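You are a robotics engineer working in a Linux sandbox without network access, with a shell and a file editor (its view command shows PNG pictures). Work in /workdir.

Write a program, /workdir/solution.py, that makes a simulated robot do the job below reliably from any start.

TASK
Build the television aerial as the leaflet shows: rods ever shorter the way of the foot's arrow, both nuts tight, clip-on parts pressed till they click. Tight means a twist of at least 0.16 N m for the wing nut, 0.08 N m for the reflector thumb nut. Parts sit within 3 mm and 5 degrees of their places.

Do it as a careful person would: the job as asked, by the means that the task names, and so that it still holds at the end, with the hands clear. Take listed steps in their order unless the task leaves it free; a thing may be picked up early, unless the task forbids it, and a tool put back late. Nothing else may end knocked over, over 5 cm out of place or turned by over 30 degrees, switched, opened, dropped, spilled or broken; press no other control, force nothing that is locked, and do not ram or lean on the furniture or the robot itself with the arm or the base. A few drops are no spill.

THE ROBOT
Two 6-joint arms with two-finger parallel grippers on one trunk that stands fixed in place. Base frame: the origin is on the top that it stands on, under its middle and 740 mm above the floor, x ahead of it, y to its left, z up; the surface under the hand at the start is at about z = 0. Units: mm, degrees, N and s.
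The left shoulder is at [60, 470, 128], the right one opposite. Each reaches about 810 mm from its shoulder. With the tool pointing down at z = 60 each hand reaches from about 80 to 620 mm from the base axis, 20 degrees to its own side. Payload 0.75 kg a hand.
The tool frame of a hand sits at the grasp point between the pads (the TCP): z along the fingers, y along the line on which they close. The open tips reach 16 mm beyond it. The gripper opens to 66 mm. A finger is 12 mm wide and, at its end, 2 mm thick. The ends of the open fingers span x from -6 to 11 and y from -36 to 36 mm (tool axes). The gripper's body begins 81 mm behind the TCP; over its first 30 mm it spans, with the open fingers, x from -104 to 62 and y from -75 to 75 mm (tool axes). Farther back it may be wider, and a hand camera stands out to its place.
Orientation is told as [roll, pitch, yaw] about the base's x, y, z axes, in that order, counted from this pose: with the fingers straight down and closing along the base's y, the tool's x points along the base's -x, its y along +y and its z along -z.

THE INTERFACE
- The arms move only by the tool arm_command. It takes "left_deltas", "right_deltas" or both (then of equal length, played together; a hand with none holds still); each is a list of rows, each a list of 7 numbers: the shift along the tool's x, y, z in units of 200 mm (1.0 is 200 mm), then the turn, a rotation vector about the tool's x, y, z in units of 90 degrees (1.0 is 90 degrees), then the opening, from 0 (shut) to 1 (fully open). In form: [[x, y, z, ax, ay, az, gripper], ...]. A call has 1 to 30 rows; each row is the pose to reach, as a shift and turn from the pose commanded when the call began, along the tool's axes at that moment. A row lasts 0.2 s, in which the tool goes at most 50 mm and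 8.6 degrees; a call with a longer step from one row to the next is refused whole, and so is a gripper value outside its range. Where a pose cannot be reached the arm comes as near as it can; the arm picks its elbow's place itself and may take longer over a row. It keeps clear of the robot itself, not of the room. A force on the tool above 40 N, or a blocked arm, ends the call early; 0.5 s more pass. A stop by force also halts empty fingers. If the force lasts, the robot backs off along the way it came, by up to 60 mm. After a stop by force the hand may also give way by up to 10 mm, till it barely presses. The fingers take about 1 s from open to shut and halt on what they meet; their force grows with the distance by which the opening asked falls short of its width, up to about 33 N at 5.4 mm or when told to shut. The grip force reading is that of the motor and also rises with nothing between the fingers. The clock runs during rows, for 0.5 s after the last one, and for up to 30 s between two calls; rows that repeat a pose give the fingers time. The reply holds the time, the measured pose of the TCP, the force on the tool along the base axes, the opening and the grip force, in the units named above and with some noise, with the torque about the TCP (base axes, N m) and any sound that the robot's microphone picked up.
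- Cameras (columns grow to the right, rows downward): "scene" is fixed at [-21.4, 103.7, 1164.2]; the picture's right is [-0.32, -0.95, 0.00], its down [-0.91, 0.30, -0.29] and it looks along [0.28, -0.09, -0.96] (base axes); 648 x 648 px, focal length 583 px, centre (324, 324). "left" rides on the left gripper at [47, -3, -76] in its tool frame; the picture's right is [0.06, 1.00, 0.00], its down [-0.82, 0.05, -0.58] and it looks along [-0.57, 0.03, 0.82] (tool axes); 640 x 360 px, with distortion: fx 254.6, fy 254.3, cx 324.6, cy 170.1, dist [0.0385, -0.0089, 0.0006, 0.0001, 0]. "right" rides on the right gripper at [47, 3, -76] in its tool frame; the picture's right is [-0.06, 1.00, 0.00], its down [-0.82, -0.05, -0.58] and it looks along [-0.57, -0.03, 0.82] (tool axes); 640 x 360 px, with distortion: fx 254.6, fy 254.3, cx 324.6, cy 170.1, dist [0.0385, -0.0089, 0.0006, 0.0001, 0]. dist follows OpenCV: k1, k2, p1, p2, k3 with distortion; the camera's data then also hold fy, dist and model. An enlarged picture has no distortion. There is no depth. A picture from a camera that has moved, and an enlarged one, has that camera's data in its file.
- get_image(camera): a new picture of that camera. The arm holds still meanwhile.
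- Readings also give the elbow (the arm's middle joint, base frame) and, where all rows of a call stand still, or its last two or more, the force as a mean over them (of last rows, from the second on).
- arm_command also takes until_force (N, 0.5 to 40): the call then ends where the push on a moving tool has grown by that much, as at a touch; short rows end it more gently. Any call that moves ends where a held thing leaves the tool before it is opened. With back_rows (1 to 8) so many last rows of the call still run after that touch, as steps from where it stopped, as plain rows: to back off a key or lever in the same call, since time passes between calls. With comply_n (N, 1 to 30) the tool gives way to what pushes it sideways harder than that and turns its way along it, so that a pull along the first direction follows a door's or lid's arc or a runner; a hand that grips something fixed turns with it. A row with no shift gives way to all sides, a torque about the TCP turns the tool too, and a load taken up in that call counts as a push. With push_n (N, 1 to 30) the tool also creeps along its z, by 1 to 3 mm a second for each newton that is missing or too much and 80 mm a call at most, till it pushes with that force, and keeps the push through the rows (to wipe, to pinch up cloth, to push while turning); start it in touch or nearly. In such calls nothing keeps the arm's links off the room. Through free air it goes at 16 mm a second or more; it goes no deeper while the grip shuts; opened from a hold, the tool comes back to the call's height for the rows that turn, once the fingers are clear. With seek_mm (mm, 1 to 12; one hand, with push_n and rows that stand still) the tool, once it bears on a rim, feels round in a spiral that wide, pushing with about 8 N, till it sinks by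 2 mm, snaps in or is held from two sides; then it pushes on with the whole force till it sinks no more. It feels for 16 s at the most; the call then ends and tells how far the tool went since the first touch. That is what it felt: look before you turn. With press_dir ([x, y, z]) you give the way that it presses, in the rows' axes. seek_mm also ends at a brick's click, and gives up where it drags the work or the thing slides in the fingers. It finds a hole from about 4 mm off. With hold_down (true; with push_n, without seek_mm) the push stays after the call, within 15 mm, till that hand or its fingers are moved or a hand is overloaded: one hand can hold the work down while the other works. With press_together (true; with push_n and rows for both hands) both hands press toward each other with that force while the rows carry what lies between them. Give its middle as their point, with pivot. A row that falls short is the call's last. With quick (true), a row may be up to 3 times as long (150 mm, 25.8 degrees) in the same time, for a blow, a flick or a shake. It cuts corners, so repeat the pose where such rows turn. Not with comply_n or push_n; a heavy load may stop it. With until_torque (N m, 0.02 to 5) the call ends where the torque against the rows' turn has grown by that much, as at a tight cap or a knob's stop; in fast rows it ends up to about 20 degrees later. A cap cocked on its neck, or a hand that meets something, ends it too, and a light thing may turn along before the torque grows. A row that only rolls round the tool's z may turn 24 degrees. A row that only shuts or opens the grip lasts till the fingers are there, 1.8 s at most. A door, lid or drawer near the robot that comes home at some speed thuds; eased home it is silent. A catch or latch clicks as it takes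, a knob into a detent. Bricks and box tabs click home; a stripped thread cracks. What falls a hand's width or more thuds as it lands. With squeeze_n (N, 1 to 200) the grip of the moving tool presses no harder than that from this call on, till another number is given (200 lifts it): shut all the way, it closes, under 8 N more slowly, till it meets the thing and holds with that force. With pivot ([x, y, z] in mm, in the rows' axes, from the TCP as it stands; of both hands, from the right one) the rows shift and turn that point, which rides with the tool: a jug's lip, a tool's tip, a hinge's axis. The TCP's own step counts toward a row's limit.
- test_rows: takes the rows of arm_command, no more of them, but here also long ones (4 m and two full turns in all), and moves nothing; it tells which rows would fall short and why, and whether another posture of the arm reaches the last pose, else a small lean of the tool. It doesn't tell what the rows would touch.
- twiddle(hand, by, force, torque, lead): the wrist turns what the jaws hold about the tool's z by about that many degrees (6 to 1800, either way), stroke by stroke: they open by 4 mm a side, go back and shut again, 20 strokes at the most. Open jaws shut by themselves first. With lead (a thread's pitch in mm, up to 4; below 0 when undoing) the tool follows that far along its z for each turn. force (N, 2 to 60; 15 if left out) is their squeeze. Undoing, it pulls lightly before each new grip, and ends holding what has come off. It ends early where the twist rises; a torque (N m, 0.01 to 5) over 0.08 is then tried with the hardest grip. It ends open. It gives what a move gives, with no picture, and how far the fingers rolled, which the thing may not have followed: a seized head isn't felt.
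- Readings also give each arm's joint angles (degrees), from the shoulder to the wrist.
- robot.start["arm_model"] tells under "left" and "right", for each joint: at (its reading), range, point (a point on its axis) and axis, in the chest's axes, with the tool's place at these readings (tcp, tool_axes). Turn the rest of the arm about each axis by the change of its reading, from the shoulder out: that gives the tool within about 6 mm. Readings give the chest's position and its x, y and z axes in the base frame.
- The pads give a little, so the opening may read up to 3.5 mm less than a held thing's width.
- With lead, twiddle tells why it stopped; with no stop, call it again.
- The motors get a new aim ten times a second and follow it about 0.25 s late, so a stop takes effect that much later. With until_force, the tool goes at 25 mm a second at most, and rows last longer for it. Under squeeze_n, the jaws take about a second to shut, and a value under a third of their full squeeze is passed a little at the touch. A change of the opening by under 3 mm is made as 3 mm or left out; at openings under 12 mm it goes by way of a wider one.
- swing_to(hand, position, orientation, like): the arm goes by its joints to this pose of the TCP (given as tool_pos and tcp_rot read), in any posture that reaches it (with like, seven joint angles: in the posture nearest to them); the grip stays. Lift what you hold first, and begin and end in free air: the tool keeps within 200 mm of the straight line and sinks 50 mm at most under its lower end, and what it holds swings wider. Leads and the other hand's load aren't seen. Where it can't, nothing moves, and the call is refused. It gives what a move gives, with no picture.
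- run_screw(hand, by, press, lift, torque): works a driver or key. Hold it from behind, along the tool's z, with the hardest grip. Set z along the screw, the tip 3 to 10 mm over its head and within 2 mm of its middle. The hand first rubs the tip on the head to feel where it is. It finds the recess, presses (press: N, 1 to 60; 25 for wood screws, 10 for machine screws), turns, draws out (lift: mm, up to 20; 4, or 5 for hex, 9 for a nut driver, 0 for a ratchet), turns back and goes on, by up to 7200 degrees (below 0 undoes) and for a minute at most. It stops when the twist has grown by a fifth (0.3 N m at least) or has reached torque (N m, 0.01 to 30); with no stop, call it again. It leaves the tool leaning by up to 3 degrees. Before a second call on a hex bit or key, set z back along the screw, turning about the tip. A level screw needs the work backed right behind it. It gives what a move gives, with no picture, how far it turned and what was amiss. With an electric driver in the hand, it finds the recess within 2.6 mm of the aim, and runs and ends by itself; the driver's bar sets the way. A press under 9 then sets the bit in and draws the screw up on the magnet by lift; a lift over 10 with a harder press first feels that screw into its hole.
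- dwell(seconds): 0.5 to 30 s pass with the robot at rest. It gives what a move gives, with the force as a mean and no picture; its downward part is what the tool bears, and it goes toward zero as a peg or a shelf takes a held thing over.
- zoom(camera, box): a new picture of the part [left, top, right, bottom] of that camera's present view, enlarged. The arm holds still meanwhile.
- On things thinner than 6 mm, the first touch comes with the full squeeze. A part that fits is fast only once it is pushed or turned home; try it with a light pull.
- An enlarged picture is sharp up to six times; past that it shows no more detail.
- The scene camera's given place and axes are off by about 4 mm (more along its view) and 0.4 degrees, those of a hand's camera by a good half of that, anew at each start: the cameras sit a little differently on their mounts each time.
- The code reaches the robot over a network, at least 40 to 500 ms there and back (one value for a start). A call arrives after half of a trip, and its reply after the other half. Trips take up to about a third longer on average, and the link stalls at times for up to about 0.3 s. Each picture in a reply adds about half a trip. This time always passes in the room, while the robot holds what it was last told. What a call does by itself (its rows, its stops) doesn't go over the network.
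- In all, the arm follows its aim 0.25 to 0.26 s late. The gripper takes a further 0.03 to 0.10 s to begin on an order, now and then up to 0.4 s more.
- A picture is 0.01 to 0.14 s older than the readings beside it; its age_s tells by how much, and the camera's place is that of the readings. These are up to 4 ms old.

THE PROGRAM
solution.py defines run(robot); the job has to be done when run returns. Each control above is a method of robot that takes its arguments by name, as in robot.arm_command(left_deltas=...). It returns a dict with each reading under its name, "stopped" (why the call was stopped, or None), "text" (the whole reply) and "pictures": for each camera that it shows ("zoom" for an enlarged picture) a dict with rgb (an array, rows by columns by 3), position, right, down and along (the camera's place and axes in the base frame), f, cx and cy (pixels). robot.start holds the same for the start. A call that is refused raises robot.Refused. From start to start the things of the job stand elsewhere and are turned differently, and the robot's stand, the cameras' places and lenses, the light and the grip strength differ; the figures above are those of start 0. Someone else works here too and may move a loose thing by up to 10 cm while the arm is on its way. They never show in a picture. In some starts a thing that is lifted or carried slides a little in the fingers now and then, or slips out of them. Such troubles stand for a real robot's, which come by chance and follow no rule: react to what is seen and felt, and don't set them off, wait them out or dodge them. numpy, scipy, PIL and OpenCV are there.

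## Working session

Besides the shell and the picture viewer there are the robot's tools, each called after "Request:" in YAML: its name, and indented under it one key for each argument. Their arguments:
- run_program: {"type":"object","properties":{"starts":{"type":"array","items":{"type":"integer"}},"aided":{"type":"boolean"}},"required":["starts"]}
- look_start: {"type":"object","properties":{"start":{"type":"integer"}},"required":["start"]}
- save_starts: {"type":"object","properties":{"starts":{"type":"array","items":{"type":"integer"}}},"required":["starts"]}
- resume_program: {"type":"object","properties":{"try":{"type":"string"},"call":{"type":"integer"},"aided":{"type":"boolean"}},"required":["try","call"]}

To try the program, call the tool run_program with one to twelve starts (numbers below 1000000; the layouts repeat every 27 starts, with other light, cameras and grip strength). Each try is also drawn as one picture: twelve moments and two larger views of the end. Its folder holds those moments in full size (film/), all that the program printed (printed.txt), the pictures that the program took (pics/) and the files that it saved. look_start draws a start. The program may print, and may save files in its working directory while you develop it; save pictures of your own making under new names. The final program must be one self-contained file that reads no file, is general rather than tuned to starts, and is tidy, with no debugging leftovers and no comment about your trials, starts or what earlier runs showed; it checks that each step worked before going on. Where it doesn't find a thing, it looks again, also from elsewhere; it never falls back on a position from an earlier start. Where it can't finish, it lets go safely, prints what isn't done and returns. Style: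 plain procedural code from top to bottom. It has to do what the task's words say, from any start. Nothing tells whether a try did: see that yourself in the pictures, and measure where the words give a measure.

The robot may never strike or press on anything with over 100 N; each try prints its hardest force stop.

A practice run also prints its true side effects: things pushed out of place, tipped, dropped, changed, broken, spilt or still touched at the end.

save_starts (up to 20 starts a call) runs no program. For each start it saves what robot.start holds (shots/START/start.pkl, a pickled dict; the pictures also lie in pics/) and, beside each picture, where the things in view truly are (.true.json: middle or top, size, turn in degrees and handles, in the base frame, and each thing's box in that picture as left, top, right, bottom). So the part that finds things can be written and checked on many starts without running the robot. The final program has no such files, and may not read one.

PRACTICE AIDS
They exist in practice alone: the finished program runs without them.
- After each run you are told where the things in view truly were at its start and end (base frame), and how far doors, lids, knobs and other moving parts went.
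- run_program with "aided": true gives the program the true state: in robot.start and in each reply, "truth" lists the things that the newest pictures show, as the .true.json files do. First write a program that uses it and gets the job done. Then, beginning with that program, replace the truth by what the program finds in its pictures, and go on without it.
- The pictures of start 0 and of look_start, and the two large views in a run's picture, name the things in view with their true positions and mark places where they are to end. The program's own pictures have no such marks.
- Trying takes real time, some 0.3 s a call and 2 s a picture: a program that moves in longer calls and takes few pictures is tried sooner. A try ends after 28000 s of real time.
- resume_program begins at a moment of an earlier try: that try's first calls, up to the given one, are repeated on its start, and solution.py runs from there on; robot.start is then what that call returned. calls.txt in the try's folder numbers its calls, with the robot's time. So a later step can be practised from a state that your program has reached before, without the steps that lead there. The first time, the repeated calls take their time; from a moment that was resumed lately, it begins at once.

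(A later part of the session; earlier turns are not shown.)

```bash
cd /workdir; cat src/85_measure.py src/90_job.py
```

```text
# ---------------------------------------------------------------- measuring from close by

def shows(view, body):
    local = apply(inv(view["camera"]["T"]), middle(body))
    off = np.abs(project(view, local) - view["size"] / 2) - view["size"] / 2
    return local[2] < body["shape"]["radius"] or off.max() * local[2] < 1.3 * body["shape"]["radius"] * view["f"]


def unknowns(cameras, bodies, loose):
    """The poses that a fit to these cameras' views may change, and what is known of them beforehand."""
    held, nodes, ties = [arm["held"] for arm in ARM.values()], [], []
    for hand, camera in cameras.items():
        arm = ARM[hand]
        nodes.append(camera)
        ties.append(tie(None, camera, 1.5, 0.4, expected(camera)))
        if arm["held"]:
            pads = {"T": camera["T"] @ inv(arm["mount"]) @ pose(PAD)}
            nodes += [pads, WORLD[arm["held"]]]
            ties += [tie(camera, pads, (2, 0.5, 2), (2, 6, 2)), tie(pads, nodes[-1], 0.01, 0.01)]
    for name, body in WORLD.items():
        if name == loose:
            ties.append(tie(WORLD[STEPS[name][0]], body, 3, (4, 4, 15), body["seat"]) if name in FITTED else resting_tie(name))
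        elif name == "foot":
            ties.append(tie(None, body, (1.0, 1.0, 0.02), (0.02, 0.02, 0.5)))
        elif name in FITTED:
            ties.append(tie(WORLD[STEPS[name][0]], body, 0.3, 1.0 if name == "mast" else 0.6, body["seat"]))
        elif name not in held and any(body is b for b in bodies):
            ties.append(tie(None, body, 0.8, min(2, 50 / body["shape"]["radius"])))
        else:
            continue
        nodes.append(body)
    return nodes, ties


def supports(matches, cameras, subjects):
    """How well each camera's views bear out each list of bodies that they show."""
    groups = [[m for m in matches if m["view"]["camera"] is camera and any(m["body"] is body for body in bodies)]
              for camera in cameras for bodies in subjects]
    return [support(group) for group in groups if sum(len(m["weight"]) for m in group) > 50] or [0.0]


def observe(views, loose=None, search=0.0):
    """Corrects the hands' poses and grips by the views, and the pose of one loose part; with both hands' views, the aerial's too.

    The last view of each hand is a wide one. Gives the weakest support of these things."""
    cameras = {view["camera"]["hand"]: view["camera"] for view in views}
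    wide = list({view["camera"]["hand"]: view for view in views}.values())
    bodies = [body for body in WORLD.values() if any(shows(view, body) for view in views)]
    subjects = [[WORLD[name]] for name in (loose, *(ARM[hand]["held"] for hand in cameras)) if name]
    subjects += [[WORLD[name] for name in FITTED if name != loose]] * (len(cameras) == 2)
    nodes, ties = unknowns(cameras, bodies, loose)
    starts, results = [dict(node) for node in nodes], []
    for stages in ([(views, search)], [(wide, 4), (views, 1.5)], [(views, 0 if search else 3)], [(wide, 12), (views, 3)]):
        for node, start in zip(nodes, starts):
            node["T"] = start["T"]
        for some, reach in stages:
            _, matches = fit(some, bodies, nodes, ties, WORLD.values(), reach, rounds=(12, 7, 4, 3), most=500)
        shares = supports(matches, cameras.values(), subjects)
        results.append((np.mean(shares) + 0.5 * support(matches), min(shares), [dict(node) for node in nodes]))
        if min(shares) > 0.7:
            break
    _, weakest, ends = max(results, key=lambda result: result[0])
    for node, start, end in zip(nodes, starts, ends):
        node.update(end)
        if "shape" in node and not any(node is body for group in subjects for body in group):
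            node["T"] = start["T"]
    if loose and len(cameras) == 1:
        body = WORLD[loose]
        body["T"] = max(body["T"], laid_down(body["T"], body["shape"], views[0]["camera"]["T"][:3, 3], 25), key=lambda T: T[2, 3])
    for hand, camera in cameras.items():
        arm = ARM[hand]
        tool = camera["T"] @ inv(arm["mount"])
        arm["trim"] = tool @ inv(modelled_pose(hand, arm["q"], arm["model"]))
        if arm["held"]:
            arm["grip"] = inv(tool) @ WORLD[arm["held"]]["T"]
        update_pose(hand)
        if weakest < 0.5 and not arm["held"]:
            POOR_EYES.append(camera["T"][:3, 3])
    return weakest


def resting_tie(name):
    """A part that lies nearly flat on one level lies quite flat there."""
    body = WORLD[name]
    T, upward = body["T"], np.argmax(np.abs(body["T"][2, :3]))
    axis, points = T[:3, upward] * np.sign(T[2, upward]), apply(T, body["shape"]["probes"])
    ground = support_height(points[points[:, 2] < points[:, 2].min() + 9])
    if name == "mast" or axis[2] < np.cos(np.radians(8 if body["shape"]["radius"] < 60 else 2)) or np.ptp(ground) > 1:
        return rest_tie(body)
    flat = pose(middle(body), rot(np.cross(axis, EZ), np.degrees(np.arccos(min(axis[2], 1))))) @ pose(-middle(body)) @ T
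    rise = ground[0] - lowest(body_at(flat, body["shape"]))
    if abs(rise) >= 3:
        return rest_tie(body)
    up = np.arange(3) == upward
    return tie(None, body, np.where(up, 0.4, 6), np.where(up, 10, 0.5), shifted(flat, rise * EZ))


def part_views(camera, body):
    """Enlarged views that cover the part, and last a wide one."""
    shape = body["shape"]
    length = shape["high"] - shape["low"]
    count = int(length.max() / 110) + 1
    steps = (np.arange(count) - (count - 1) / 2)[:, None] * np.eye(3)[np.argmax(length)] * length.max() / count
    size = np.linalg.norm(length) + 25 if count == 1 else 130
    aims = [aim for aim in apply(body["T"], shape["centre"] + steps) if unit(apply(inv(camera["T"]), aim))[2] > 0.62]
    return [hand_view(camera, aim, size) for aim in aims] + [hand_view(camera, middle(body), max(260, 2.3 * shape["radius"]))]


def like_before(name, T, before):
    """Of the poses in which the part looks as at T, the nearest to the one before; a round one has its x axis level."""
    turn = 180 if name == "wing nut" else STEPS[name][2] if name in STEPS else 360
    if name in ROUND:
        x = np.cross(T[:3, 2], EZ) if abs(T[2, 2]) < 0.9 else before[:3, 0]
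        T = frame(T[:3, 3], np.cross(T[:3, 2], x), T[:3, 2])
    return min((T @ pose(R=rot(EZ, angle)) for angle in range(0, 360, max(turn, 180))), key=lambda twin: gap(twin, before)[1])


def face(name):
    """Brings a free hand's camera to where it sees a loose part well. Gives that hand, or None."""
    body = WORLD[name]
    aim, far = middle(body), 170 + 0.45 * body["shape"]["radius"]
    points = apply(body["T"], body["shape"]["probes"][::1 + len(body["shape"]["probes"]) // 50])
    for distances, elevations, margin in (((far, far + 50), (65, 50), 30),
                                          ((far - 35, far + 20, far + 110), (85, 68, 50, 35), 14)):
        for hand in sorted(HANDS, key=lambda hand: np.linalg.norm(aim - SHOULDER[hand])):
            if go_and_look(hand, aim, distances, elevations, points, margin):
                return hand
    return None


def inspect(name):
    """Looks from close by at where a loose part is thought to lie. Tells whether it may be there."""
    body, known, hand = WORLD[name], standing(name), face(name)
    if hand is None:
        return True
    aim, before, views = middle(body), body["T"], part_views(hand_camera(hand), body)
    whole, small = views[0] if len(views) == 2 else views[-1], body["shape"]["radius"] < 50
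    observe(views, name, search=4)
    if name == "boom":
        body["T"] = best_twin(views[:-1], body, known)
        observe(views, name)
    if name != "boom" or body["support"] < 0.6:
        first, look = dict(body), look_of(name, before)
        found = recognise([whole], name, look, [(whole, apply(before, look[1]))], known, also=[before, body["T"]])
        body["T"] = found["T"]
        observe(views, name)
        if first["support"] > body["support"] + (0.12 if small else -0.03):
            body.update(first)
        enough = 0.75 if name == "clamp" else 0.64 if small else 0.5
        if body["support"] < (0.8 if found["colour"] < 0.25 < found["shown"] else enough):
            del WORLD[name]
            look_for([dict(views[-1], area=(aim - 170, aim + 170))], [name])
            return False
    body["T"] = like_before(name, body["T"], before)
    body.pop("score", None)
    return True


def in_doubt(names):
    """Those of the parts that have not been found, or only so faintly that they may be some other small shiny thing."""
    return [name for name in names if name not in WORLD or name in ("clamp", "wing nut") and WORLD[name].get("score", 2) < 1.03]


def search(names):
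    """Looks all over the bench for those of the parts that are in doubt: with the fixed camera, and then with the hands'."""
    if in_doubt(names):
        for hand in HANDS:
            rest(hand)
        look_for([scene_view()], in_doubt(names))
    for x, y in itertools.product((60, 230, 400), range(-680, 600, 170)):
        hand, aim = "left" if y > 0 else "right", np.array([x, y, 10.0])
        if in_doubt(names) and go_and_look(hand, aim, (250, 320), (75, 55)):
            look_for([dict(hand_view(hand_camera(hand), aim, 260), area=(aim - 200, aim + 200))], in_doubt(names))


def follow_aerial(view):
    """Finds what has been built again, as one rigid thing that may have been pushed along the bench."""
    parts, foot, results = [WORLD[name] for name in FITTED], WORLD["foot"], []
    before = foot["T"]
    for yaw, search in ((0, 0), (0, 30), (-5, 30), (5, 30), (-10, 30), (10, 30)):
        foot["T"] = before @ pose(R=rot(EZ, yaw))
        for name in FITTED[1:]:
            WORLD[name]["T"] = WORLD[STEPS[name][0]]["T"] @ WORLD[name]["seat"]
        ties = [tie(None, foot, (30, 30, 0.02), (0.02, 0.02, 8))] + [tie(foot, part, 0.05, 0.05) for part in parts[1:]]
        fit([view], parts, parts if search else [], ties, WORLD.values(), search, rounds=(9, 6, 3) if search else (3,))
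        share = sum(part["matched"] * part["seen"] for part in parts) / (1 + sum(part["seen"] for part in parts))
        results.append((share - 0.1 * bool(search), [part["T"] for part in parts]))
    for part, T in zip(parts, max(results, key=lambda result: result[0])[1]):
        part["T"] = T


def take_stock():
    """Checks with the fixed camera that all things lie as they are thought to, and looks for those that do not."""
    for hand in HANDS:
        rest(hand)
    view, unlike = scene_view(), {}
    follow_aerial(view)
    for name in [name for name in STEPS if name in WORLD and "seat" not in WORLD[name]]:
        body = judge([view], name, WORLD[name]["T"], standing(name))
        if body["shown"] > 0.6 and body["edges"] + 0.5 * body["colour"] < 0.75:
            unlike[name] = WORLD.pop(name)
    look_for([view], missing())
    WORLD.update({**unlike, **WORLD})


def locate(name):
    """Makes sure of how a loose part lies now, unless it has just been measured on the aerial."""
    if "seat" in WORLD.get(name, ()):
        return
    for _ in range(8):
        search([name])
        if name not in WORLD:
            break
        place = middle(WORLD[name])
        if inspect(name):
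            return
        REJECTED.append((name, place))
    REJECTED.clear()
    if not found_on_aerial(name):
        raise Trouble(f"the {name} is not to be found")


def station(hand, aim, subjects, coming=()):
    """Takes the free hand to where its camera sees the subjects round the aim well, and from aside of the other one."""
    obstacles = [*WORLD.values(), *fixtures(), *arm_bodies(OTHER[hand]), *coming]
    screens = [*WORLD.values(), *arm_bodies(OTHER[hand])]
    other = unit((ARM[OTHER[hand]]["T"] @ ARM[OTHER[hand]]["mount"])[:3, 3] * [1, 1, 0] - aim * [1, 1, 0])
    groups = [apply(body["T"], body["shape"]["probes"]) for body in subjects]
    groups = [points[np.argsort(np.linalg.norm(points - aim, axis=1))[:90:2]] for points in groups]
    worth, ranked = {}, []
    for order, T in enumerate(viewpoints(hand, aim, (180, 230, 290), (15, 28, 42))):
        eye = (T @ ARM[hand]["mount"])[:3, 3]
        key = tuple(np.round(eye))
        if key not in worth:
            seen = min(in_sight(eye, points, screens).mean() for points in groups)
            aside = 1 - (unit((eye - aim) * [1, 1, 0]) @ other) ** 2
            busy = hidden(np.array([aim + 3 * (aim - eye)]), aim, WORLD["leaflet"], 0)[0]
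            worth[key] = ((0.05 + seen) * (0.4 + aside) * (1.4 - unit(eye - aim)[2]) / (100 + np.linalg.norm(eye - aim))
                          * 0.6 ** busy * 0.4 ** letdowns(eye))
        ranked.append((worth[key] / (1 + order / 1000), T))
    ranked.sort(key=lambda entry: -entry[0])
    travel_to_any(hand, (T for _, T in ranked if hand_fits(hand, T, FULL_WIDTH, obstacles, 25, 25)))


def close_views(aim):
    return [hand_view(camera, aim, size) for camera in map(hand_camera, HANDS) for size in (60, 210)]


# ---------------------------------------------------------------- the job

def attempt(what, step, *arguments):
    """Tells whether the step has worked; if not, prints why."""
    try:
        step(*arguments)
    except Exception as trouble:
        print(f"{what}: {trouble}")
        return False
    return True


def set_down_here(hand):
    """The last resort: lowers what is held till it stands on something, and lets go."""
    arm = ARM[hand]
    if arm["held"]:
        body = WORLD[arm["held"]]
        things, drop = standing() + fixtures(), 0.0
        while drop < lowest(body) and clearance([body_at(shifted(body["T"], -drop * EZ), body["shape"])], things, 1) >= 1:
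            drop += 2
        attempt("setting down", farthest_move, hand, -drop * EZ, 3.0)
        let_go(hand, arm["width"] + 10)


def empty_hands():
    for hand in HANDS:
        if not any(attempt("putting back", empty_hand, hand) for _ in range(3)):
            attempt("letting go", set_down_here, hand)


def do_step(name, tries):
    """One step of the leaflet; after a try that has not worked, it begins with a look at the whole bench."""
    if tries:
        take_stock()
    else:
        RIG["heard"] = ""
    if name not in FITTED:
        for other in shut_in_by(name) if tries < 3 else ():
            put_aside(other)
        fit_part(name)
    if name in NUTS:
        tighten(name)
    press_home(name)


def build():
    """Goes through the leaflet's steps, each till it has worked. Gives the parts that are not done."""
    to_do = list(STEPS)
    while to_do:
        for tries in range(12):
            if attempt(to_do[0], do_step, to_do[0], tries):
                break
            empty_hands()
        else:
            break
        to_do.pop(0)
    return to_do


def prepare():
    WORLD.clear()
    survey()
    search(list(STEPS))


def run(robot):
    connect(robot)
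    to_do = build() if any(attempt("survey", prepare) for _ in range(3)) else list(STEPS)
    for hand in HANDS:
        attempt("going to rest", rest, hand)
    print("Not done: " + ", ".join(to_do) if to_do else "The aerial is built.")
```

```bash
cd /workdir; cat src/88_handle.py
```

```text
# ---------------------------------------------------------------- taking, putting down and fitting

def pad_point(hand):
    return apply(ARM[hand]["T"], PAD)


def grips(hand):
    """Whether the fingers are as far apart as the part is wide."""
    return -6.2 < ARM[hand]["width"] - ARM[hand]["hold"]["width"] < 3


def check_grip(hand):
    if not grips(hand):
        raise Trouble(f"the {ARM[hand]['held']} is not in the fingers")


def skim(hand, tool):
    """Lowers fingertips that are just over the bench till they touch it, so that they get hold of a thin edge that lies on it."""
    height = min(map(lowest, finger_bodies(tool, ARM[hand]["opening"]))) - support_height(pad_point(hand)[None])[0]
    if height < 2.2:
        move(hand, shifted(tool, -(height + 3.0) * EZ), 1.5, free=False)


def pick_up(name, stop):
    """Goes over the part, measures it once more, grips and lifts it, and measures how it sits in the fingers."""
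    hold, body, opening = stop["hold"], WORLD[name], stop["opening"]
    hand, before = hold["hand"], body["T"]
    arm, above = ARM[hand], drawn_back(before @ hold["T"])
    wide = FULL_WIDTH if hand_fits(hand, above, FULL_WIDTH, standing() + fixtures(), 8) else opening
    set_fingers(hand, min(wide, arm["opening"]))
    travel(hand, above)
    set_fingers(hand, wide)
    body.pop("seat", None)
    observe(part_views(hand_camera(hand), body), name, search=4)
    if body["support"] < 0.5 or gap(before, body["T"])[0] > 10:
        body["T"] = before
        raise Trouble(f"the {name} does not lie as it did")
    body["T"] = like_before(name, body["T"], before)
    if clearance(finger_bodies(body["T"] @ hold["T"], opening - 2), standing(name), 0) < -1:
        raise Trouble(f"there is no room for the fingers at the {name}")
    set_fingers(hand, opening)
    arm.update(taken=dict(stop, T=body["T"]), hold=hold, among=opening)
    tool = body["T"] @ hold["T"]
    settle(hand, tool @ pose(-16 * EZ), (2.0, 1.5, 4.0))
    if np.abs(settle(hand, tool, (1.5, 1.5, 1.1), free=False)).max() > 2.8:
        raise Trouble(f"the fingers do not get to the {name}")
    if name == "wing nut" and abs(body["T"][2, 0]) > 0.15:
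        skim(hand, tool)
    set_fingers(hand, 0, squeeze_n=SOFT.get(name, 200))
    arm.update(held=name, grip=inv(hold["T"]))
    body.pop("group", None)
    check_grip(hand)
    move(hand, shifted(tool, stop["out"]), 4.0)
    check_grip(hand)
    camera = hand_camera(hand)
    observe([hand_view(camera, pad_point(hand), size) for size in (60, 220)], search=3)


def farthest_move(hand, shift, pace):
    """Shifts the hand by as much of this as it can reach."""
    ends = [shifted(ARM[hand]["T"], share * shift) for share in np.linspace(1, 0, 9)]
    move(hand, next((T for T in ends if joint_room(joints_for(hand, T)) > -2), ends[-1]), pace)


def let_go(hand, opening):
    """Opens the fingers and draws the hand back along them."""
    arm = ARM[hand]
    arm["held"] = None
    set_fingers(hand, opening, squeeze_n=200)
    arm["among"] = None
    ends = [arm["T"] @ pose(-back * EZ) for back in (45, 35, 28)]
    end = next((T for T in ends if hand_fits(hand, T, opening, standing() + fixtures(), 4)), drawn_back(arm["T"]))
    farthest_move(hand, end[:3, 3] - arm["T"][:3, 3], 5.0)


def put_down(hand, stop):
    """Lowers the held part onto the bench at the stop and lets go."""
    arm, name = ARM[hand], ARM[hand]["held"]
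    tool = stop["T"] @ stop["hold"]["T"]
    tool = shifted(tool, EZ * (lowest(body_at(stop["T"], SHAPES[name])) - lowest(body_at(tool @ arm["grip"], SHAPES[name]))))
    travel(hand, shifted(tool, stop["out"]))
    check_grip(hand)
    move(hand, shifted(tool, -1.5 * EZ), 2.5, free=False)
    WORLD[name]["T"] = stop["T"]
    let_go(hand, stop["opening"])


def fetch(name, fitting, waiting=()):
    """Takes the part, by way of the bench if need be, till it can be brought where it is to go. Gives the stop there.

    Parts that are in its way are put aside first; the waiting ones are those that it is itself in the way of."""
    for _ in range(9):
        locate(name)
        blocking = in_the_way(name, waiting) if len(waiting) < 3 else []
        if blocking:
            put_aside(blocking[0], (*waiting, name))
            continue
        leg = plan(name, fitting)
        if leg is None:
            WORLD[name].pop("seat", None)
            raise Trouble(f"there is no way to take the {name}")
        SHUNNED[name] += [leg["index"] - leg["index"] % len(LEANS) + (leg["index"] + k) % len(LEANS) for k in (-1, 0, 1)]
        pick_up(name, leg["from"])
        if leg["last"]:
            return leg["to"]
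        put_down(leg["to"]["hold"]["hand"], leg["to"])
        del SHUNNED[name][-3:]
    raise Trouble(f"the {name} does not come to lie as it should")


def put_aside(name, waiting=()):
    stop = fetch(name, False, waiting)
    put_down(stop["hold"]["hand"], stop)
    del SHUNNED[name][-3:]
    locate(name)


def place_to_leave(hand):
    """Where to put down the held part as it sits in the fingers now: on a free spot, or else where it was taken."""
    arm, name = ARM[hand], ARM[hand]["held"]
    hold, obstacles = dict(arm["hold"], T=inv(arm["grip"])), standing() + fixtures()
    poses = np.array(bench_poses(name, arm["taken"]["T"]))
    tools = poses @ hold["T"]
    room = joint_room(joints_for(hand, tools))
    costs = tools[:, 2, 2] + 2 * np.abs(tools[:, 2, 1]) + 0.15 * np.maximum(12 - room, 0)
    stops = (stop_at(name, poses[i], hold, obstacles) for i in np.argsort(costs)[:60] if lies_free(name, poses[i], obstacles))
    return next((stop for stop in stops if stop and allowed(stop)), arm["taken"])


def empty_hand(hand):
    """After trouble: puts down what is still held, and takes the fingers out from among things."""
    arm, name = ARM[hand], ARM[hand]["held"]
    if name and grips(hand) and not posture_is_free(hand, arm["q"], 4):
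        farthest_move(hand, 35 * EZ, 4.0)
    if name and grips(hand):
        put_down(hand, place_to_leave(hand))
    elif name or arm["among"]:
        let_go(hand, max(arm["among"], arm["width"] + 4))
        if name:
            WORLD[name]["T"] = laid_down(WORLD[name]["T"], SHAPES[name], middle(WORLD[name]) + EZ)


def over_place(hand, turn, height):
    """The tool's pose that has the held part so high over its place."""
    arm = ARM[hand]
    return place_of(arm["held"], turn) @ pose(height * EZ) @ inv(arm["grip"])


def offset(name, turn):
    """Where the part is, as seen from its place."""
    return inv(place_of(name, turn)) @ WORLD[name]["T"]


def askew(name, error, axes):
    """Whether the part is turned from its place, about its first two or all three axes, by more than the cameras may err."""
    return np.degrees(np.linalg.norm(rotvec(error)[:axes])) > 4 + 50 / SHAPES[name]["radius"]


def beside_place(hand, turn):
    """A pose of the tool a little over and beside the place, from which its camera sees where the part is to go."""
    arm, name = ARM[hand], ARM[hand]["held"]
    parent, _, _, entry = STEPS[name]
    aim, points = apply(place_of(name), entry * EZ), apply(WORLD[parent]["T"], SHAPES[parent]["probes"])
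    points = points[np.argsort(np.linalg.norm(points - aim, axis=1))[:120:2]]
    over, obstacles, options = over_place(hand, turn, entry + 14), standing() + fixtures(), []
    for mm, angle in [(0, 0), *itertools.product((14, 26), range(0, 360, 45))]:
        T = shifted(over, mm * rot(EZ, angle) @ EX)
        load = [body_at(T @ arm["grip"], SHAPES[name])]
        if hand_fits(hand, T, arm["width"], obstacles, 7, 9) and clearance(load, obstacles, 7) >= 7:
            seen = seen_share(hand, T, arm["width"], points, load + [WORLD[n] for n in FITTED])
            options.append((seen - mm / 250 - max(12 - joint_room(joints_for(hand, T)), 0) / 20, T))
    return max(options, key=lambda option: option[0], default=(0, over))[1]


def watch(hand, turn):
    """Takes the other hand to where it sees the held part and its place."""
    name = ARM[hand]["held"]
    parent, _, _, entry = STEPS[name]
    seated = over_place(hand, turn, 0)
    coming = finger_bodies(seated, FULL_WIDTH) + [body_at(seated, PALM), body_at(place_of(name, turn), SHAPES[name])]
    station(OTHER[hand], apply(place_of(name), entry * EZ), [WORLD[name], WORLD[parent]], coming)


def take_aim(hand, turn):
    """Measures with both cameras how the held part stands to its place, and brings it over that."""
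    name = ARM[hand]["held"]
    entry = STEPS[name][3]
    for _ in range(5):
        before, aim = ARM[hand]["grip"], (apply(place_of(name), entry * EZ) + apply(WORLD[name]["T"], (entry - 14) * EZ)) / 2
        if observe(close_views(aim), search=5) < 0.5:
            watch(hand, turn)
        elif max(gap(before, ARM[hand]["grip"])) < 2.5:
            break
    else:
        raise Trouble(f"the {name} and its place are not to be made out")
    seated = over_place(hand, turn, 3)
    if not keeps_clear(hand, joints_for(hand, seated), seated, ARM[hand]["width"], standing() + fixtures(), -1, 0):
        raise Trouble(f"the {name} has turned too far in the fingers")
    settle(hand, over_place(hand, turn, entry + 9), (1.5, 1.5, 4))
    check_grip(hand)


def lower_into_place(hand, turn, enough):
    """Lowers the part gently till it is no more than so high over its place, lifting it a little where it catches."""
    name, caught, aside, drift = ARM[hand]["held"], 0, np.zeros(3), np.zeros(3)
    height = entry = STEPS[name][3]
    take_aim(hand, turn)
    while caught < 16:
        move(hand, shifted(over_place(hand, turn, max(height - 7, enough - 6)), aside), 1.5, free=False)
        check_grip(hand)
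        if not enough <= offset(name, turn)[2, 3] <= height - 2.5:
            observe(close_views(apply(place_of(name), entry * EZ)), search=3)
        error = offset(name, turn)
        reached, tipped = error[2, 3], askew(name, error, 2)
        if reached < enough:
            return
        if tipped or reached > height - 2.5:
            caught += 1 + tipped
            miss = (WORLD[name]["T"] - place_of(name))[:3, 3] * [1, 1, 0]
            drift = np.clip(drift + 0.4 * (miss - aside - drift), -1.2, 1.2)
            aside = 0.08 * caught * rot(EZ, 137.5 * caught) @ EX - drift
            if tipped or caught % 4 == 0 and reached > entry - 4:
                farthest_move(hand, (entry + 14 - reached) * EZ, 4.0)
                move(hand, beside_place(hand, turn), 4.0)
                take_aim(hand, turn)
                reached = height = entry
            else:
                move(hand, shifted(over_place(hand, turn, reached + 4), aside), 3.0)
        height = min(reached, height)
    raise Trouble(f"the {name} does not go into its place")
```

```bash
cd /workdir; cat src/70_find.py
```

```text
# ---------------------------------------------------------------- finding things whose place is not known
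# A colour is a range of log(red / green), log(blue / green) and log brightness, in the light that makes the mat MAT.

MAT = np.array([-0.33, -0.14, 0.0], np.float32)
COLOURS = {"metal": ((-0.15, 0.05), (-0.12, 0.05), (-0.25, 2)), "grey": ((-0.08, 0.02), (-0.04, 0.04), (-0.15, 0.9)),
           "white": ((-0.08, 0.05), (-0.1, 0.03), (0.2, 2)), "black": ((-0.12, 0.05), (-0.06, 0.06), (-3, -0.35)),
           "dark": ((-0.1, 0.05), (-0.05, 0.08), (-3, -0.1)), "red": ((0.6, 2), (-0.25, 0.05), (-0.8, 0.4)),
           "orange": ((0.33, 0.8), (-1.1, -0.43), (-0.5, 0.5)), "yellow": ((-0.03, 0.2), (-2, -0.68), (-0.35, 0.7)),
           "green": ((-1.1, -0.5), (-0.8, -0.35), (-0.7, 0.3)), "blue": ((-0.7, -0.25), (0.38, 0.9), (-0.7, 0.3)),
           "brass": ((-0.15, 0.3), (-1.1, -0.56), (-0.9, 0.8)), "board": ((-0.5, -0.28), (-0.55, -0.3), (-0.8, -0.17)),
           "mat": ((-0.4, -0.26), (-0.18, -0.1), (-0.35, 0.3)), "wood": ((0.05, 0.25), (-0.42, -0.22), (-0.5, 0.4)),
           "mixed": ((-0.5, 0.7), (-1, 0.1), (-2, 0.3))}
LABELS = {colour: i + 1 for i, colour in enumerate(COLOURS)}
LIGHT = {}   # camera -> how it shows the mat

UPRIGHT, UPTURNED, ON_SIDE, ON_END = np.eye(3), rot(EX, 180), rot(EX, 90), rot(EY, 90)
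# For each part, in the order of the search: the colour and the point to look for, and the ways in which it may lie,
# each with the turn about the vertical after which it looks the same again.
LOOKS = {"foot": ("black", (0, 0, 30), [(rot(EZ, yaw), 90) for yaw in (0, 90, 180, 270)]),
         "dipole": ("black", (0, 0, 12), [(UPRIGHT, 180), (UPTURNED, 180), (ON_END, 360)]),
         "reflector": ("black", (-15, 0, 0), [(UPRIGHT, 360), (ON_END.T, 360), (rot(EY, 115), 360)]),
         "lid": ("grey", (0, 0, 0), [(UPRIGHT, 180), (UPTURNED, 180)]),
         "boom": ("metal", (0, 0, -7.5), [(UPRIGHT, 180)]),
         "mast": ("metal", (0, 0, 50), [(ON_SIDE, 360), (rot(EY, 77), 360)]),
         **{colour: (colour, (0, 0, 2), [(UPRIGHT, 180), (ON_END, 360), (rot(EY, 120), 360), (UPTURNED, 180)])
            for colour in RODS},
         "balun": ("board", (0, 0, 2), [(UPRIGHT, 180), (rot(EX, 120), 360), (rot(EY, 116), 360)]),
         "clamp": ("metal", (0, 0, 0), [(UPRIGHT, 180), (UPTURNED, 180), (ON_SIDE, 360), (ON_END, 360)]),
         "wing nut": ("metal", (0, 0, 7), [(ON_SIDE, 360), (UPRIGHT, 180), (UPTURNED, 180), (rot(EX, 124), 360)]),
         "thumb nut": ("brass", (0, 0, 8), [(UPRIGHT, 1), (UPTURNED, 1), (ON_SIDE, 360)]),
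         "cap": ("red", (0, 0, 8), [(UPRIGHT, 1), (UPTURNED, 1), (ON_SIDE, 360)])}
STANDING_MAST = ("black", (0, 0, 99), [(UPRIGHT, 180)])   # its shaft then mirrors the mat, and only its saddle stands out
PLATES = ("mat", "dark", "wood")   # colours of faces on which things may lie


def tints(image):
    red, green, blue = np.moveaxis(np.log(image + 12), -1, 0)
    return np.stack([red - green, blue - green, np.log(image.mean(-1) + 12)], -1)


def likeness(tint, colour):
    low, high = np.array(COLOURS[colour], np.float32).T
    beyond = np.maximum(np.maximum(low - tint, tint - high), 0) / np.array([0.07, 0.07, 0.18], np.float32)
    return 1 / (1 + np.sum(beyond * beyond, -1)) ** 1.5


def in_front(corners):
    """The corners of what is left of a convex solid when all that is not well in front of the camera is cut off."""
    front, behind = corners[corners[:, 2] >= 20, None], corners[corners[:, 2] < 20]
    cuts = front + (behind - front) * (front[..., 2:] - 20) / (front - behind)[..., 2:]
    return np.vstack([front[:, 0], cuts.reshape(-1, 3)])


def paint(view, bodies, skip=()):
    """A picture of the bodies in which each pixel holds the label of its colour."""
    canvas, back = np.zeros(view["size"][::-1], np.uint8), inv(view["camera"]["T"])
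    for body in bodies:
        for solid in sorted(body["shape"]["solids"], key=lambda s: -s["size"]):
            corners = in_front(apply(back @ body["T"], solid["corners"]))
            if len(corners) and solid["colour"] not in skip:
                hull = cv2.convexHull(np.int32(16 * np.clip(project(view, corners), -3e4, 3e4)))
                cv2.fillConvexPoly(canvas, hull, LABELS[solid["colour"]], shift=4)
    return canvas


def light_of(view):
    """How the view shows the mat; where too little of it is in sight, as that camera last did."""
    name, tint = view["camera"].get("hand", "scene"), tints(view["image"][::5, ::5])
    if "board" in WORLD:
        mat = paint(view, [*WORLD.values(), *blind(view)])[::5, ::5] == LABELS["mat"]
        if mat.sum() > 400:
            LIGHT[name] = np.median(tint[mat], 0)
    green = tint[..., 0] + tint[..., 1]
    return LIGHT.get(name, np.median(tint[green <= np.percentile(green, 20)], 0))


def free_pixels(level, known):
    return level["clear"] & (cv2.dilate(paint(level, known, PLATES), np.ones((3, 3))) == 0)


def level_view(view, low, high, scale, known=()):
    """The view as from the same eye looking straight down, of the bench from low to high at scale pixels a mm."""
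    eye, down = view["camera"]["T"][:3, 3], UPTURNED
    out = {"camera": {"T": pose(eye, down)}, "f": scale * (eye[2] - 12), "faint": view["faint"], "scale": scale,
           "centre": scale * np.array([eye[0] - low[0], high[1] - eye[1]]),
           "size": np.int32(scale * np.subtract(high, low)[:2])}
    lenses = [np.array([[v["f"], 0, v["centre"][0]], [0, v["f"], v["centre"][1]], [0, 0, 1]]) for v in (view, out)]
    warp, size = lenses[1] @ down.T @ view["camera"]["T"][:3, :3] @ np.linalg.inv(lenses[0]), out["size"].tolist()
    if "light" not in view:
        view["light"] = light_of(view)
        view["clear"] = cv2.erode(np.uint8((paint(view, blind(view)) == 0) & view["image"].any(2)), np.ones((9, 9)))
    out["image"] = cv2.warpPerspective(view["image"], warp, size, borderMode=cv2.BORDER_REPLICATE)
    out["clear"] = cv2.warpPerspective(view["clear"], warp, size) > 0
    out["free"] = free_pixels(out, known)
    out["tint"] = tints(out["image"]) - view["light"] + MAT
    coarse = cv2.resize(np.uint8(np.clip(128 + 80 * out["tint"], 0, 255)), None, fx=0.33 / scale, fy=0.33 / scale)
    ground = (np.float32(cv2.resize(cv2.medianBlur(coarse, 27), size)) - 128) / 80
    out["odd"] = np.minimum(np.linalg.norm((out["tint"] - ground) * np.float32([5, 5, 3]), axis=2), 1)
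    return out


def support_height(points):
    """The height of the bench, a board or the foot's plate under each of the points."""
    height = np.zeros(len(points))
    for name in ("board", "tray", "foot"):
        if name in WORLD:
            plate = WORLD[name]["shape"]["solids"][0]["corners"].max(0)
            inside = np.all(np.abs(apply(inv(WORLD[name]["T"]), points)[:, :2]) < plate[:2], 1)
            height[inside] = WORLD[name]["T"][2, 3] + plate[2]
    return height


def laid_down(T, shape, eye, reach=np.inf):
    """The pose moved along the line of sight till the shape, or so much of it round its middle, rests on what is under it."""
    points = apply(T, shape["probes"][np.linalg.norm(shape["probes"] - shape["centre"], axis=1) < reach])
    ray = eye - apply(T, shape["centre"])
    ground = support_height(points)
    rise = np.max(ground - points[:, 2]) if np.mean(ground > ground.min()) > 0.25 else ground.min() - points[:, 2].min()
    return shifted(T, ray / ray[2] * rise)


def slide(level, shape, T, reach, near=None):
    """Slides the shape over the level view by up to reach mm; gives the best score and pose.

    With near (a pixel), only what lies round that counts."""
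    body, reach = body_at(T, shape), int(reach * level["scale"])
    if ("maps", id(shape)) not in level:
        wanted = {solid["colour"] for solid in shape["solids"]}
        colours = [np.where(level["free"], likeness(level["tint"], c), np.float32(0.25)) if c in wanted else None
                   for c in COLOURS]
        level["maps", id(shape)] = np.where(level["free"], edge_maps(level, 1), np.float32(0.25)), colours
    edges, colours = level["maps", id(shape)]
    _, pixels, normals, _ = outline(level, body, most=150 if near is None else 500, border=-reach)
    labels = paint(dict(level, f=level["f"] / 2, centre=level["centre"] / 2, size=level["size"] // 2), [body])
    inside = cv2.findNonZero(labels)
    inside = np.zeros((0, 2), int) if inside is None else inside.reshape(-1, 2)
    if near is not None:
        keep = np.flatnonzero(np.linalg.norm(pixels - near, axis=1) < 36 * level["scale"])
        pixels, normals = pixels[keep[::1 + len(keep) // 70]], normals[keep[::1 + len(keep) // 70]]
        inside = inside[np.linalg.norm(2 * inside - near, axis=1) < 36 * level["scale"]]
    if len(pixels) < 8 or not len(inside):
        return 0, T
    found = labels[inside[:, 1], inside[:, 0]]
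    groups = [inside[found == label] for label in np.unique(found)]
    inside = np.vstack([g[np.linspace(0, len(g) - 1, 6 + 30 * len(g) // len(inside)).astype(int)] for g in groups])
    scores = (0.6 * slide_scores(edges, directions(normals), pixels, reach, level["size"])
              + 0.4 * slide_scores(colours, labels[inside[:, 1], inside[:, 0]] - 1, 2 * inside, reach, level["size"]))
    v, u = np.unravel_index(np.argmax(scores), scores.shape)
    mm = (level["camera"]["T"][2, 3] - middle(body)[2]) / level["f"]
    return scores[v, u], shifted(T, mm * np.array([u - reach, reach - v, 0]))


def best_slide(level, shape, poses, reach):
    return max((slide(level, shape, T, reach) for T in poses), key=lambda result: result[0])


def turns_about(T, point, angles):
    return [pose(point, rot(EZ, angle)) @ pose(-point) @ T for angle in angles]


def whole_boom(level, T):
    """From a pose that lies somewhere along the boom, the one that has both ends right."""
    for _ in range(2):
        T = best_slide(level, SHAPES["boom"], [T @ pose(EX * x) for x in range(-200, 201, 20)], 11)[1]
        score, T = best_slide(level, SHAPES["boom"], turns_about(T, T[:3, 3], np.arange(-3, 4) * 0.4), 4)
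    return score, T


def guesses(view, name, look, spot, known):
    """The likeliest poses, with scores, of the part whose marked point shows near this spot of the bench."""
    _, anchor, rests = look
    shape, eye, reach = SHAPES[name], view["camera"]["T"][:3, 3], 10
    large, half = shape["radius"] > 40, (2 if name == "boom" else 1.2) * shape["radius"] + reach + 35
    level = level_view(view, spot - half, spot + half, 1.0 if large else 1.5, known)
    near, found = project(level, apply(inv(level["camera"]["T"]), spot)) if large else None, []
    for rest, period in rests:
        starts = turns_about(pose(spot - rest @ anchor, rest), spot, range(0, period, 15))
        tries = [slide(level, shape, laid_down(T, shape, eye), reach, near) for T in starts]
        scores = np.array([score for score, _ in tries])
        peaks = np.flatnonzero((scores >= np.roll(scores, 1)) & (scores >= np.roll(scores, -1)) & (scores > 0.36))
        for score, T in (tries[i] for i in peaks[np.argsort(-scores[peaks])][:2]):
            for step in (4, 1.3) if large else (5,):
                score, T = best_slide(level, shape, turns_about(T, apply(T, anchor), np.arange(-2, 3) * step), 5)
            found.append((score, T))
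    if name == "boom" and found:
        return [whole_boom(level, max(found, key=lambda f: f[0])[1])]
    if look is LOOKS["mast"]:
        return [best_slide(level, shape, [T @ pose(EZ * z) for z in (-30, -15, 0, 15, 30)], 8)
                for _, found_at in found for T in (found_at, found_at @ pose(EZ * 100, UPTURNED))]
    return found


def seeds(level, name, colour, count):
    """The spots of the bench that stand out most in this colour and the size of the part, and by how much."""
    scale = level["scale"]
    size = np.linalg.norm(np.ptp(np.vstack([s["corners"] for s in SHAPES[name]["solids"] if s["colour"] == colour]), axis=0))
    like = cv2.GaussianBlur(likeness(level["tint"], colour) * level["odd"] * level["free"], (0, 0), 2 * scale)
    _, patches, boxes, centres = cv2.connectedComponentsWithStats(np.uint8(like > 0.25))
    fitting = np.exp(-0.4 * np.abs(np.log(np.hypot(boxes[:, 2], boxes[:, 3]) / (scale * size)))) * (np.arange(len(boxes)) > 0)
    strength = cv2.GaussianBlur(like, (0, 0), 4.5 * scale) * np.float32(fitting)[patches]
    rows, columns = np.nonzero(patches)
    off_centre = np.hypot(*((columns, rows) - centres[patches[rows, columns]].T))
    strength[rows, columns] *= 1 - 0.3 * np.tanh(off_centre / (scale * size))
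    strength[paint(level, [WORLD[n] for n in ("tray", "foot") if n in WORLD and n != name]) > 0] *= 0.4
    out = []
    while len(out) < count and strength.max() > 0.05:
        v, u = np.unravel_index(np.argmax(strength), strength.shape)
        x, y = level["camera"]["T"][:2, 3] + ((u, v) - level["centre"]) * [1, -1] / scale
        out.append((strength[v, u], np.array([x, y, 12])))
        strength[patches == patches[v, u]] *= 0.6
        cv2.circle(strength, (int(u), int(v)), int(22 * scale), 0, -1)
    return out


def rest_tie(body):
    """A loose part lies on what is under it, about as flat as it does now; at a board's edge that is less sure."""
    up, points = np.abs(body["T"][2, :3]), apply(body["T"], body["shape"]["probes"])
    edge = np.ptp(support_height(points + 4 * np.sign(points - middle(body)))) > 1
    return tie(None, body, 6 - (2 if edge else 5) * up ** 8, 12 if edge else 4 + 6 * up)


def best_views(views, body, known):
    """The views, one a camera and three at most, that show the body best."""
    if len(views) == 1:
        return views
    worth, chosen = [], {}
    for view in views:
        local = apply(inv(view["camera"]["T"]), middle(body))
        off = np.abs(project(view, local) - view["size"] / 2) - view["size"] / 2
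        near = local[2] > 20 and off.max() * local[2] < body["shape"]["radius"] * view["f"]
        points = apply(body["T"], body["shape"]["probes"][::1 + len(body["shape"]["probes"]) // 40])
        pixels = project(view, apply(inv(view["camera"]["T"]), points))
        inside = points[np.all((pixels > 0) & (pixels < view["size"]), 1) & near]
        shown = in_sight(view["camera"]["T"][:3, 3], inside, [*known, *blind(view)]).sum() if len(inside) else 0
        worth.append(shown / len(points) * min(view["f"] / np.linalg.norm(local), 3))
    for i in np.argsort(worth)[::-1]:
        if worth[i] > 0.5 * max(worth):
            chosen.setdefault(id(views[i]["camera"]), views[i])
    return list(chosen.values())[:3]


def best_twin(views, body, known):
    """The boom either way round, on any face and slid along itself: the pose whose ends, pegs and stud the views bear out."""
    shape, slides, options = body["shape"], np.arange(-30, 30.1, 0.5), []
    for yaw, roll in itertools.product((0, 180), (0, 90, 180, 270)):
        T, evidence = body["T"] @ pose(-7.5 * EZ, rot(EZ, yaw) @ rot(EX, roll)) @ pose(7.5 * EZ), np.zeros(len(slides))
        for view in views:
            index, _, normals, _ = outline(view, body_at(T, shape), known, 4000, border=-40)
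            across = np.abs(shape["along"][index, 0]) < 0.7
            points = shape["points"][index[across]] + slides[:, None, None] * EX
            pixels = project(view, apply(inv(view["camera"]["T"]) @ T, points))
            sides = [np.clip(np.round(pixels + s * normals[across]), 0, view["size"] - 1).astype(int) for s in (-1.5, 1.5)]
            a, b = (view["image"][side[..., 1], side[..., 0]] for side in sides)
            contrast = np.linalg.norm(a - b, axis=2) / (1.5 * (a + b).mean(2) + 90)
            strength = contrast ** 2 / (contrast ** 2 + (2 * view["faint"]) ** 2)
            evidence += (strength * np.all((pixels > 2) & (pixels < view["size"] - 3), 2)).sum(1)
        options.append((evidence.max() - np.median(evidence), T @ pose(slides[np.argmax(evidence)] * EX)))
    return max(options, key=lambda option: option[0])[1]


def look_of(name, T):
    return STANDING_MAST if name == "mast" and T[2, 2] > 0.7 else LOOKS[name]


def colour_score(view, name, body, known):
    """How well the colours in and round the body's outline agree with it, and which share of it is in sight."""
    low = middle(body) - 1.3 * body["shape"]["radius"] - 35
    level = level_view(view, low, 2 * middle(body) - low, 1.0 if body["shape"]["radius"] > 40 else 1.5, known)
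    own = look_of(name, body["T"])[0]
    labels = paint(level, [body], {LOOKS[name][0]} - {own})
    likes = {colour: likeness(level["tint"][where], colour) for colour, label in LABELS.items()
             if (where := (labels == label) & level["free"]).any()}
    if own not in likes:
        return 0.0, 0.0
    ring = (cv2.dilate(labels, np.ones((11, 11))) > 0) & (cv2.dilate(labels, np.ones((5, 5))) == 0) & level["free"]
    spill = np.sum(likeness(level["tint"][ring], own) * level["odd"][ring]) / (1 + ring.sum())
    return (likes[own].mean() + np.concatenate([*likes.values()]).mean()) / 2 - spill, level["free"][labels > 0].mean()


def wrong_end(view, body):
    """Whether the end of the cap that faces the camera is the other one, as told by the dark of its bore."""
    T = inv(view["camera"]["T"]) @ body["T"]
    facing = unit(T[:3, 3]) @ T[:3, 2]
    rings = [apply(T, circle((0, 0, 0 if facing > 0 else 17), EZ, diameter, 12)) for diameter in (5, 13)]
    pixels = [np.clip(project(view, ring), 0, view["size"] - 1).astype(int) for ring in rings]
    inner, outer = (view["image"][at[:, 1], at[:, 0]].mean() for at in pixels)
    return abs(facing) > 0.5 and (inner < 0.85 * outer) != (facing > 0)


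def judge(views, name, T, known):
    """The part fitted to the views from this pose on, with how well its edges and colours agree with them."""
    body, eye = body_at(T, SHAPES[name], edges=0.0, colour=0.0, shown=0.0, seen=0, support=0.0), views[0]["camera"]["T"][:3, 3]
    body["T"] = laid_down(T, body["shape"], eye)
    views = best_views(views, body, known)
    if not views:
        return body
    fit(views, [body], [body], [rest_tie(body)], known, search=5 * (len(views) > 1), rounds=(9, 6))
    if name == "boom":
        body["T"] = best_twin(views, body, known)
    _, matches = fit(views, [body], [body], [rest_tie(body)], known, rounds=(4, 3), most=1500)
    if len(views) == 1:
        body["T"] = laid_down(body["T"], body["shape"], eye)
    if body["seen"] > 25:
        colours, shares = np.array([colour_score(view, name, body, known) for view in views]).T
        body.update(edges=min(np.concatenate([m["weight"] for m in matches]).mean(), body["support"] + 0.05), shown=shares.max(),
                    colour=np.average(colours, weights=shares + 1e-6))
        body["edges"] -= 0.15 * (name == "cap" and wrong_end(views[0], body))
    return body


def recognise(views, name, look, spots, known, also=()):
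    """The best fit of the part near any of the spots, each of which goes with a view; or None."""
    found = sorted((g for view, spot in spots for g in guesses(view, name, look, spot, known)), key=lambda g: -g[0])
    poses = [*also] + [T for score, T in found[:6] if score > max(0.4, found[0][0] - 0.15)]
    bodies = [judge(views, name, T, known) for T in poses]
    if name == "reflector" and bodies:   # its post and bars look the same with the channel on the other side
        bodies.append(judge(views, name, max(bodies, key=lambda body: body["edges"])["T"] @ pose(-68 * EX, rot(EZ, 180)), known))
    for body in bodies:
        rivals = max(b["seen"] for b in bodies if np.linalg.norm(middle(b) - middle(body)) < 20 + 0.5 * b["shape"]["radius"])
        body["score"] = body["edges"] + 0.5 * body["colour"]
        body["rank"] = body["score"] + 0.2 * body["shown"] - 0.6 * (body["edges"] - 0.3) * (1 - body["seen"] / max(rivals, 1))
    return max(bodies, key=lambda body: body["rank"], default=None)


def find_fixtures(view):
    """Finds the kit's board, the tray of leads and the leaflet, and corrects the fixed camera's pose by the board."""
    level = level_view(view, (-150, -1150), (850, 900), 0.4)
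    T = best_slide(level, SHAPES["board"], [pose((340, 0, 0), rot(EZ, yaw)) for yaw in range(-100, -79, 2)], 330)[1]
    given, results = SCENE["T"], []
    for along in range(-168, 169, 8):   # its long edges do not tell where its ends are
        SCENE["T"], board = given, body_at(T @ pose(along * EX), SHAPES["board"])
        fit([view], [board], [board, SCENE], [tie(None, SCENE, 5, 0.5), tie(None, board, (9, 9, 0.01), (0.01, 0.01, 2))],
            rounds=(14, 8, 4, 3), most=600)
        results.append((board["support"] - 0.03 * np.tanh(abs(along) / 8), board, SCENE["T"]))
    _, board, SCENE["T"] = max(results, key=lambda result: result[0])
    WORLD["board"] = board
    if board["matched"] < 0.4:
        raise Trouble("the kit's board is not in sight")
    del view["light"]
    whole = dict(make_view(SCENE["picture"], SCENE), blind=RIG["arms at start"])
    level = level_view(whole, (-150, -1150), (1250, 900), 0.4)
    for name, places in (("tray", [(584, 0, 0)]), ("leaflet", [(x, 185, 0) for x in range(-160, 161, 40)])):
        T = best_slide(level, SHAPES[name], [board["T"] @ pose(place) for place in places], 30)[1]
        body = WORLD[name] = body_at(T, SHAPES[name])
        fit([view, whole], [body], [body], [tie(None, body, (20, 20, 0.01), (0.01, 0.01, 3))], search=15)
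```

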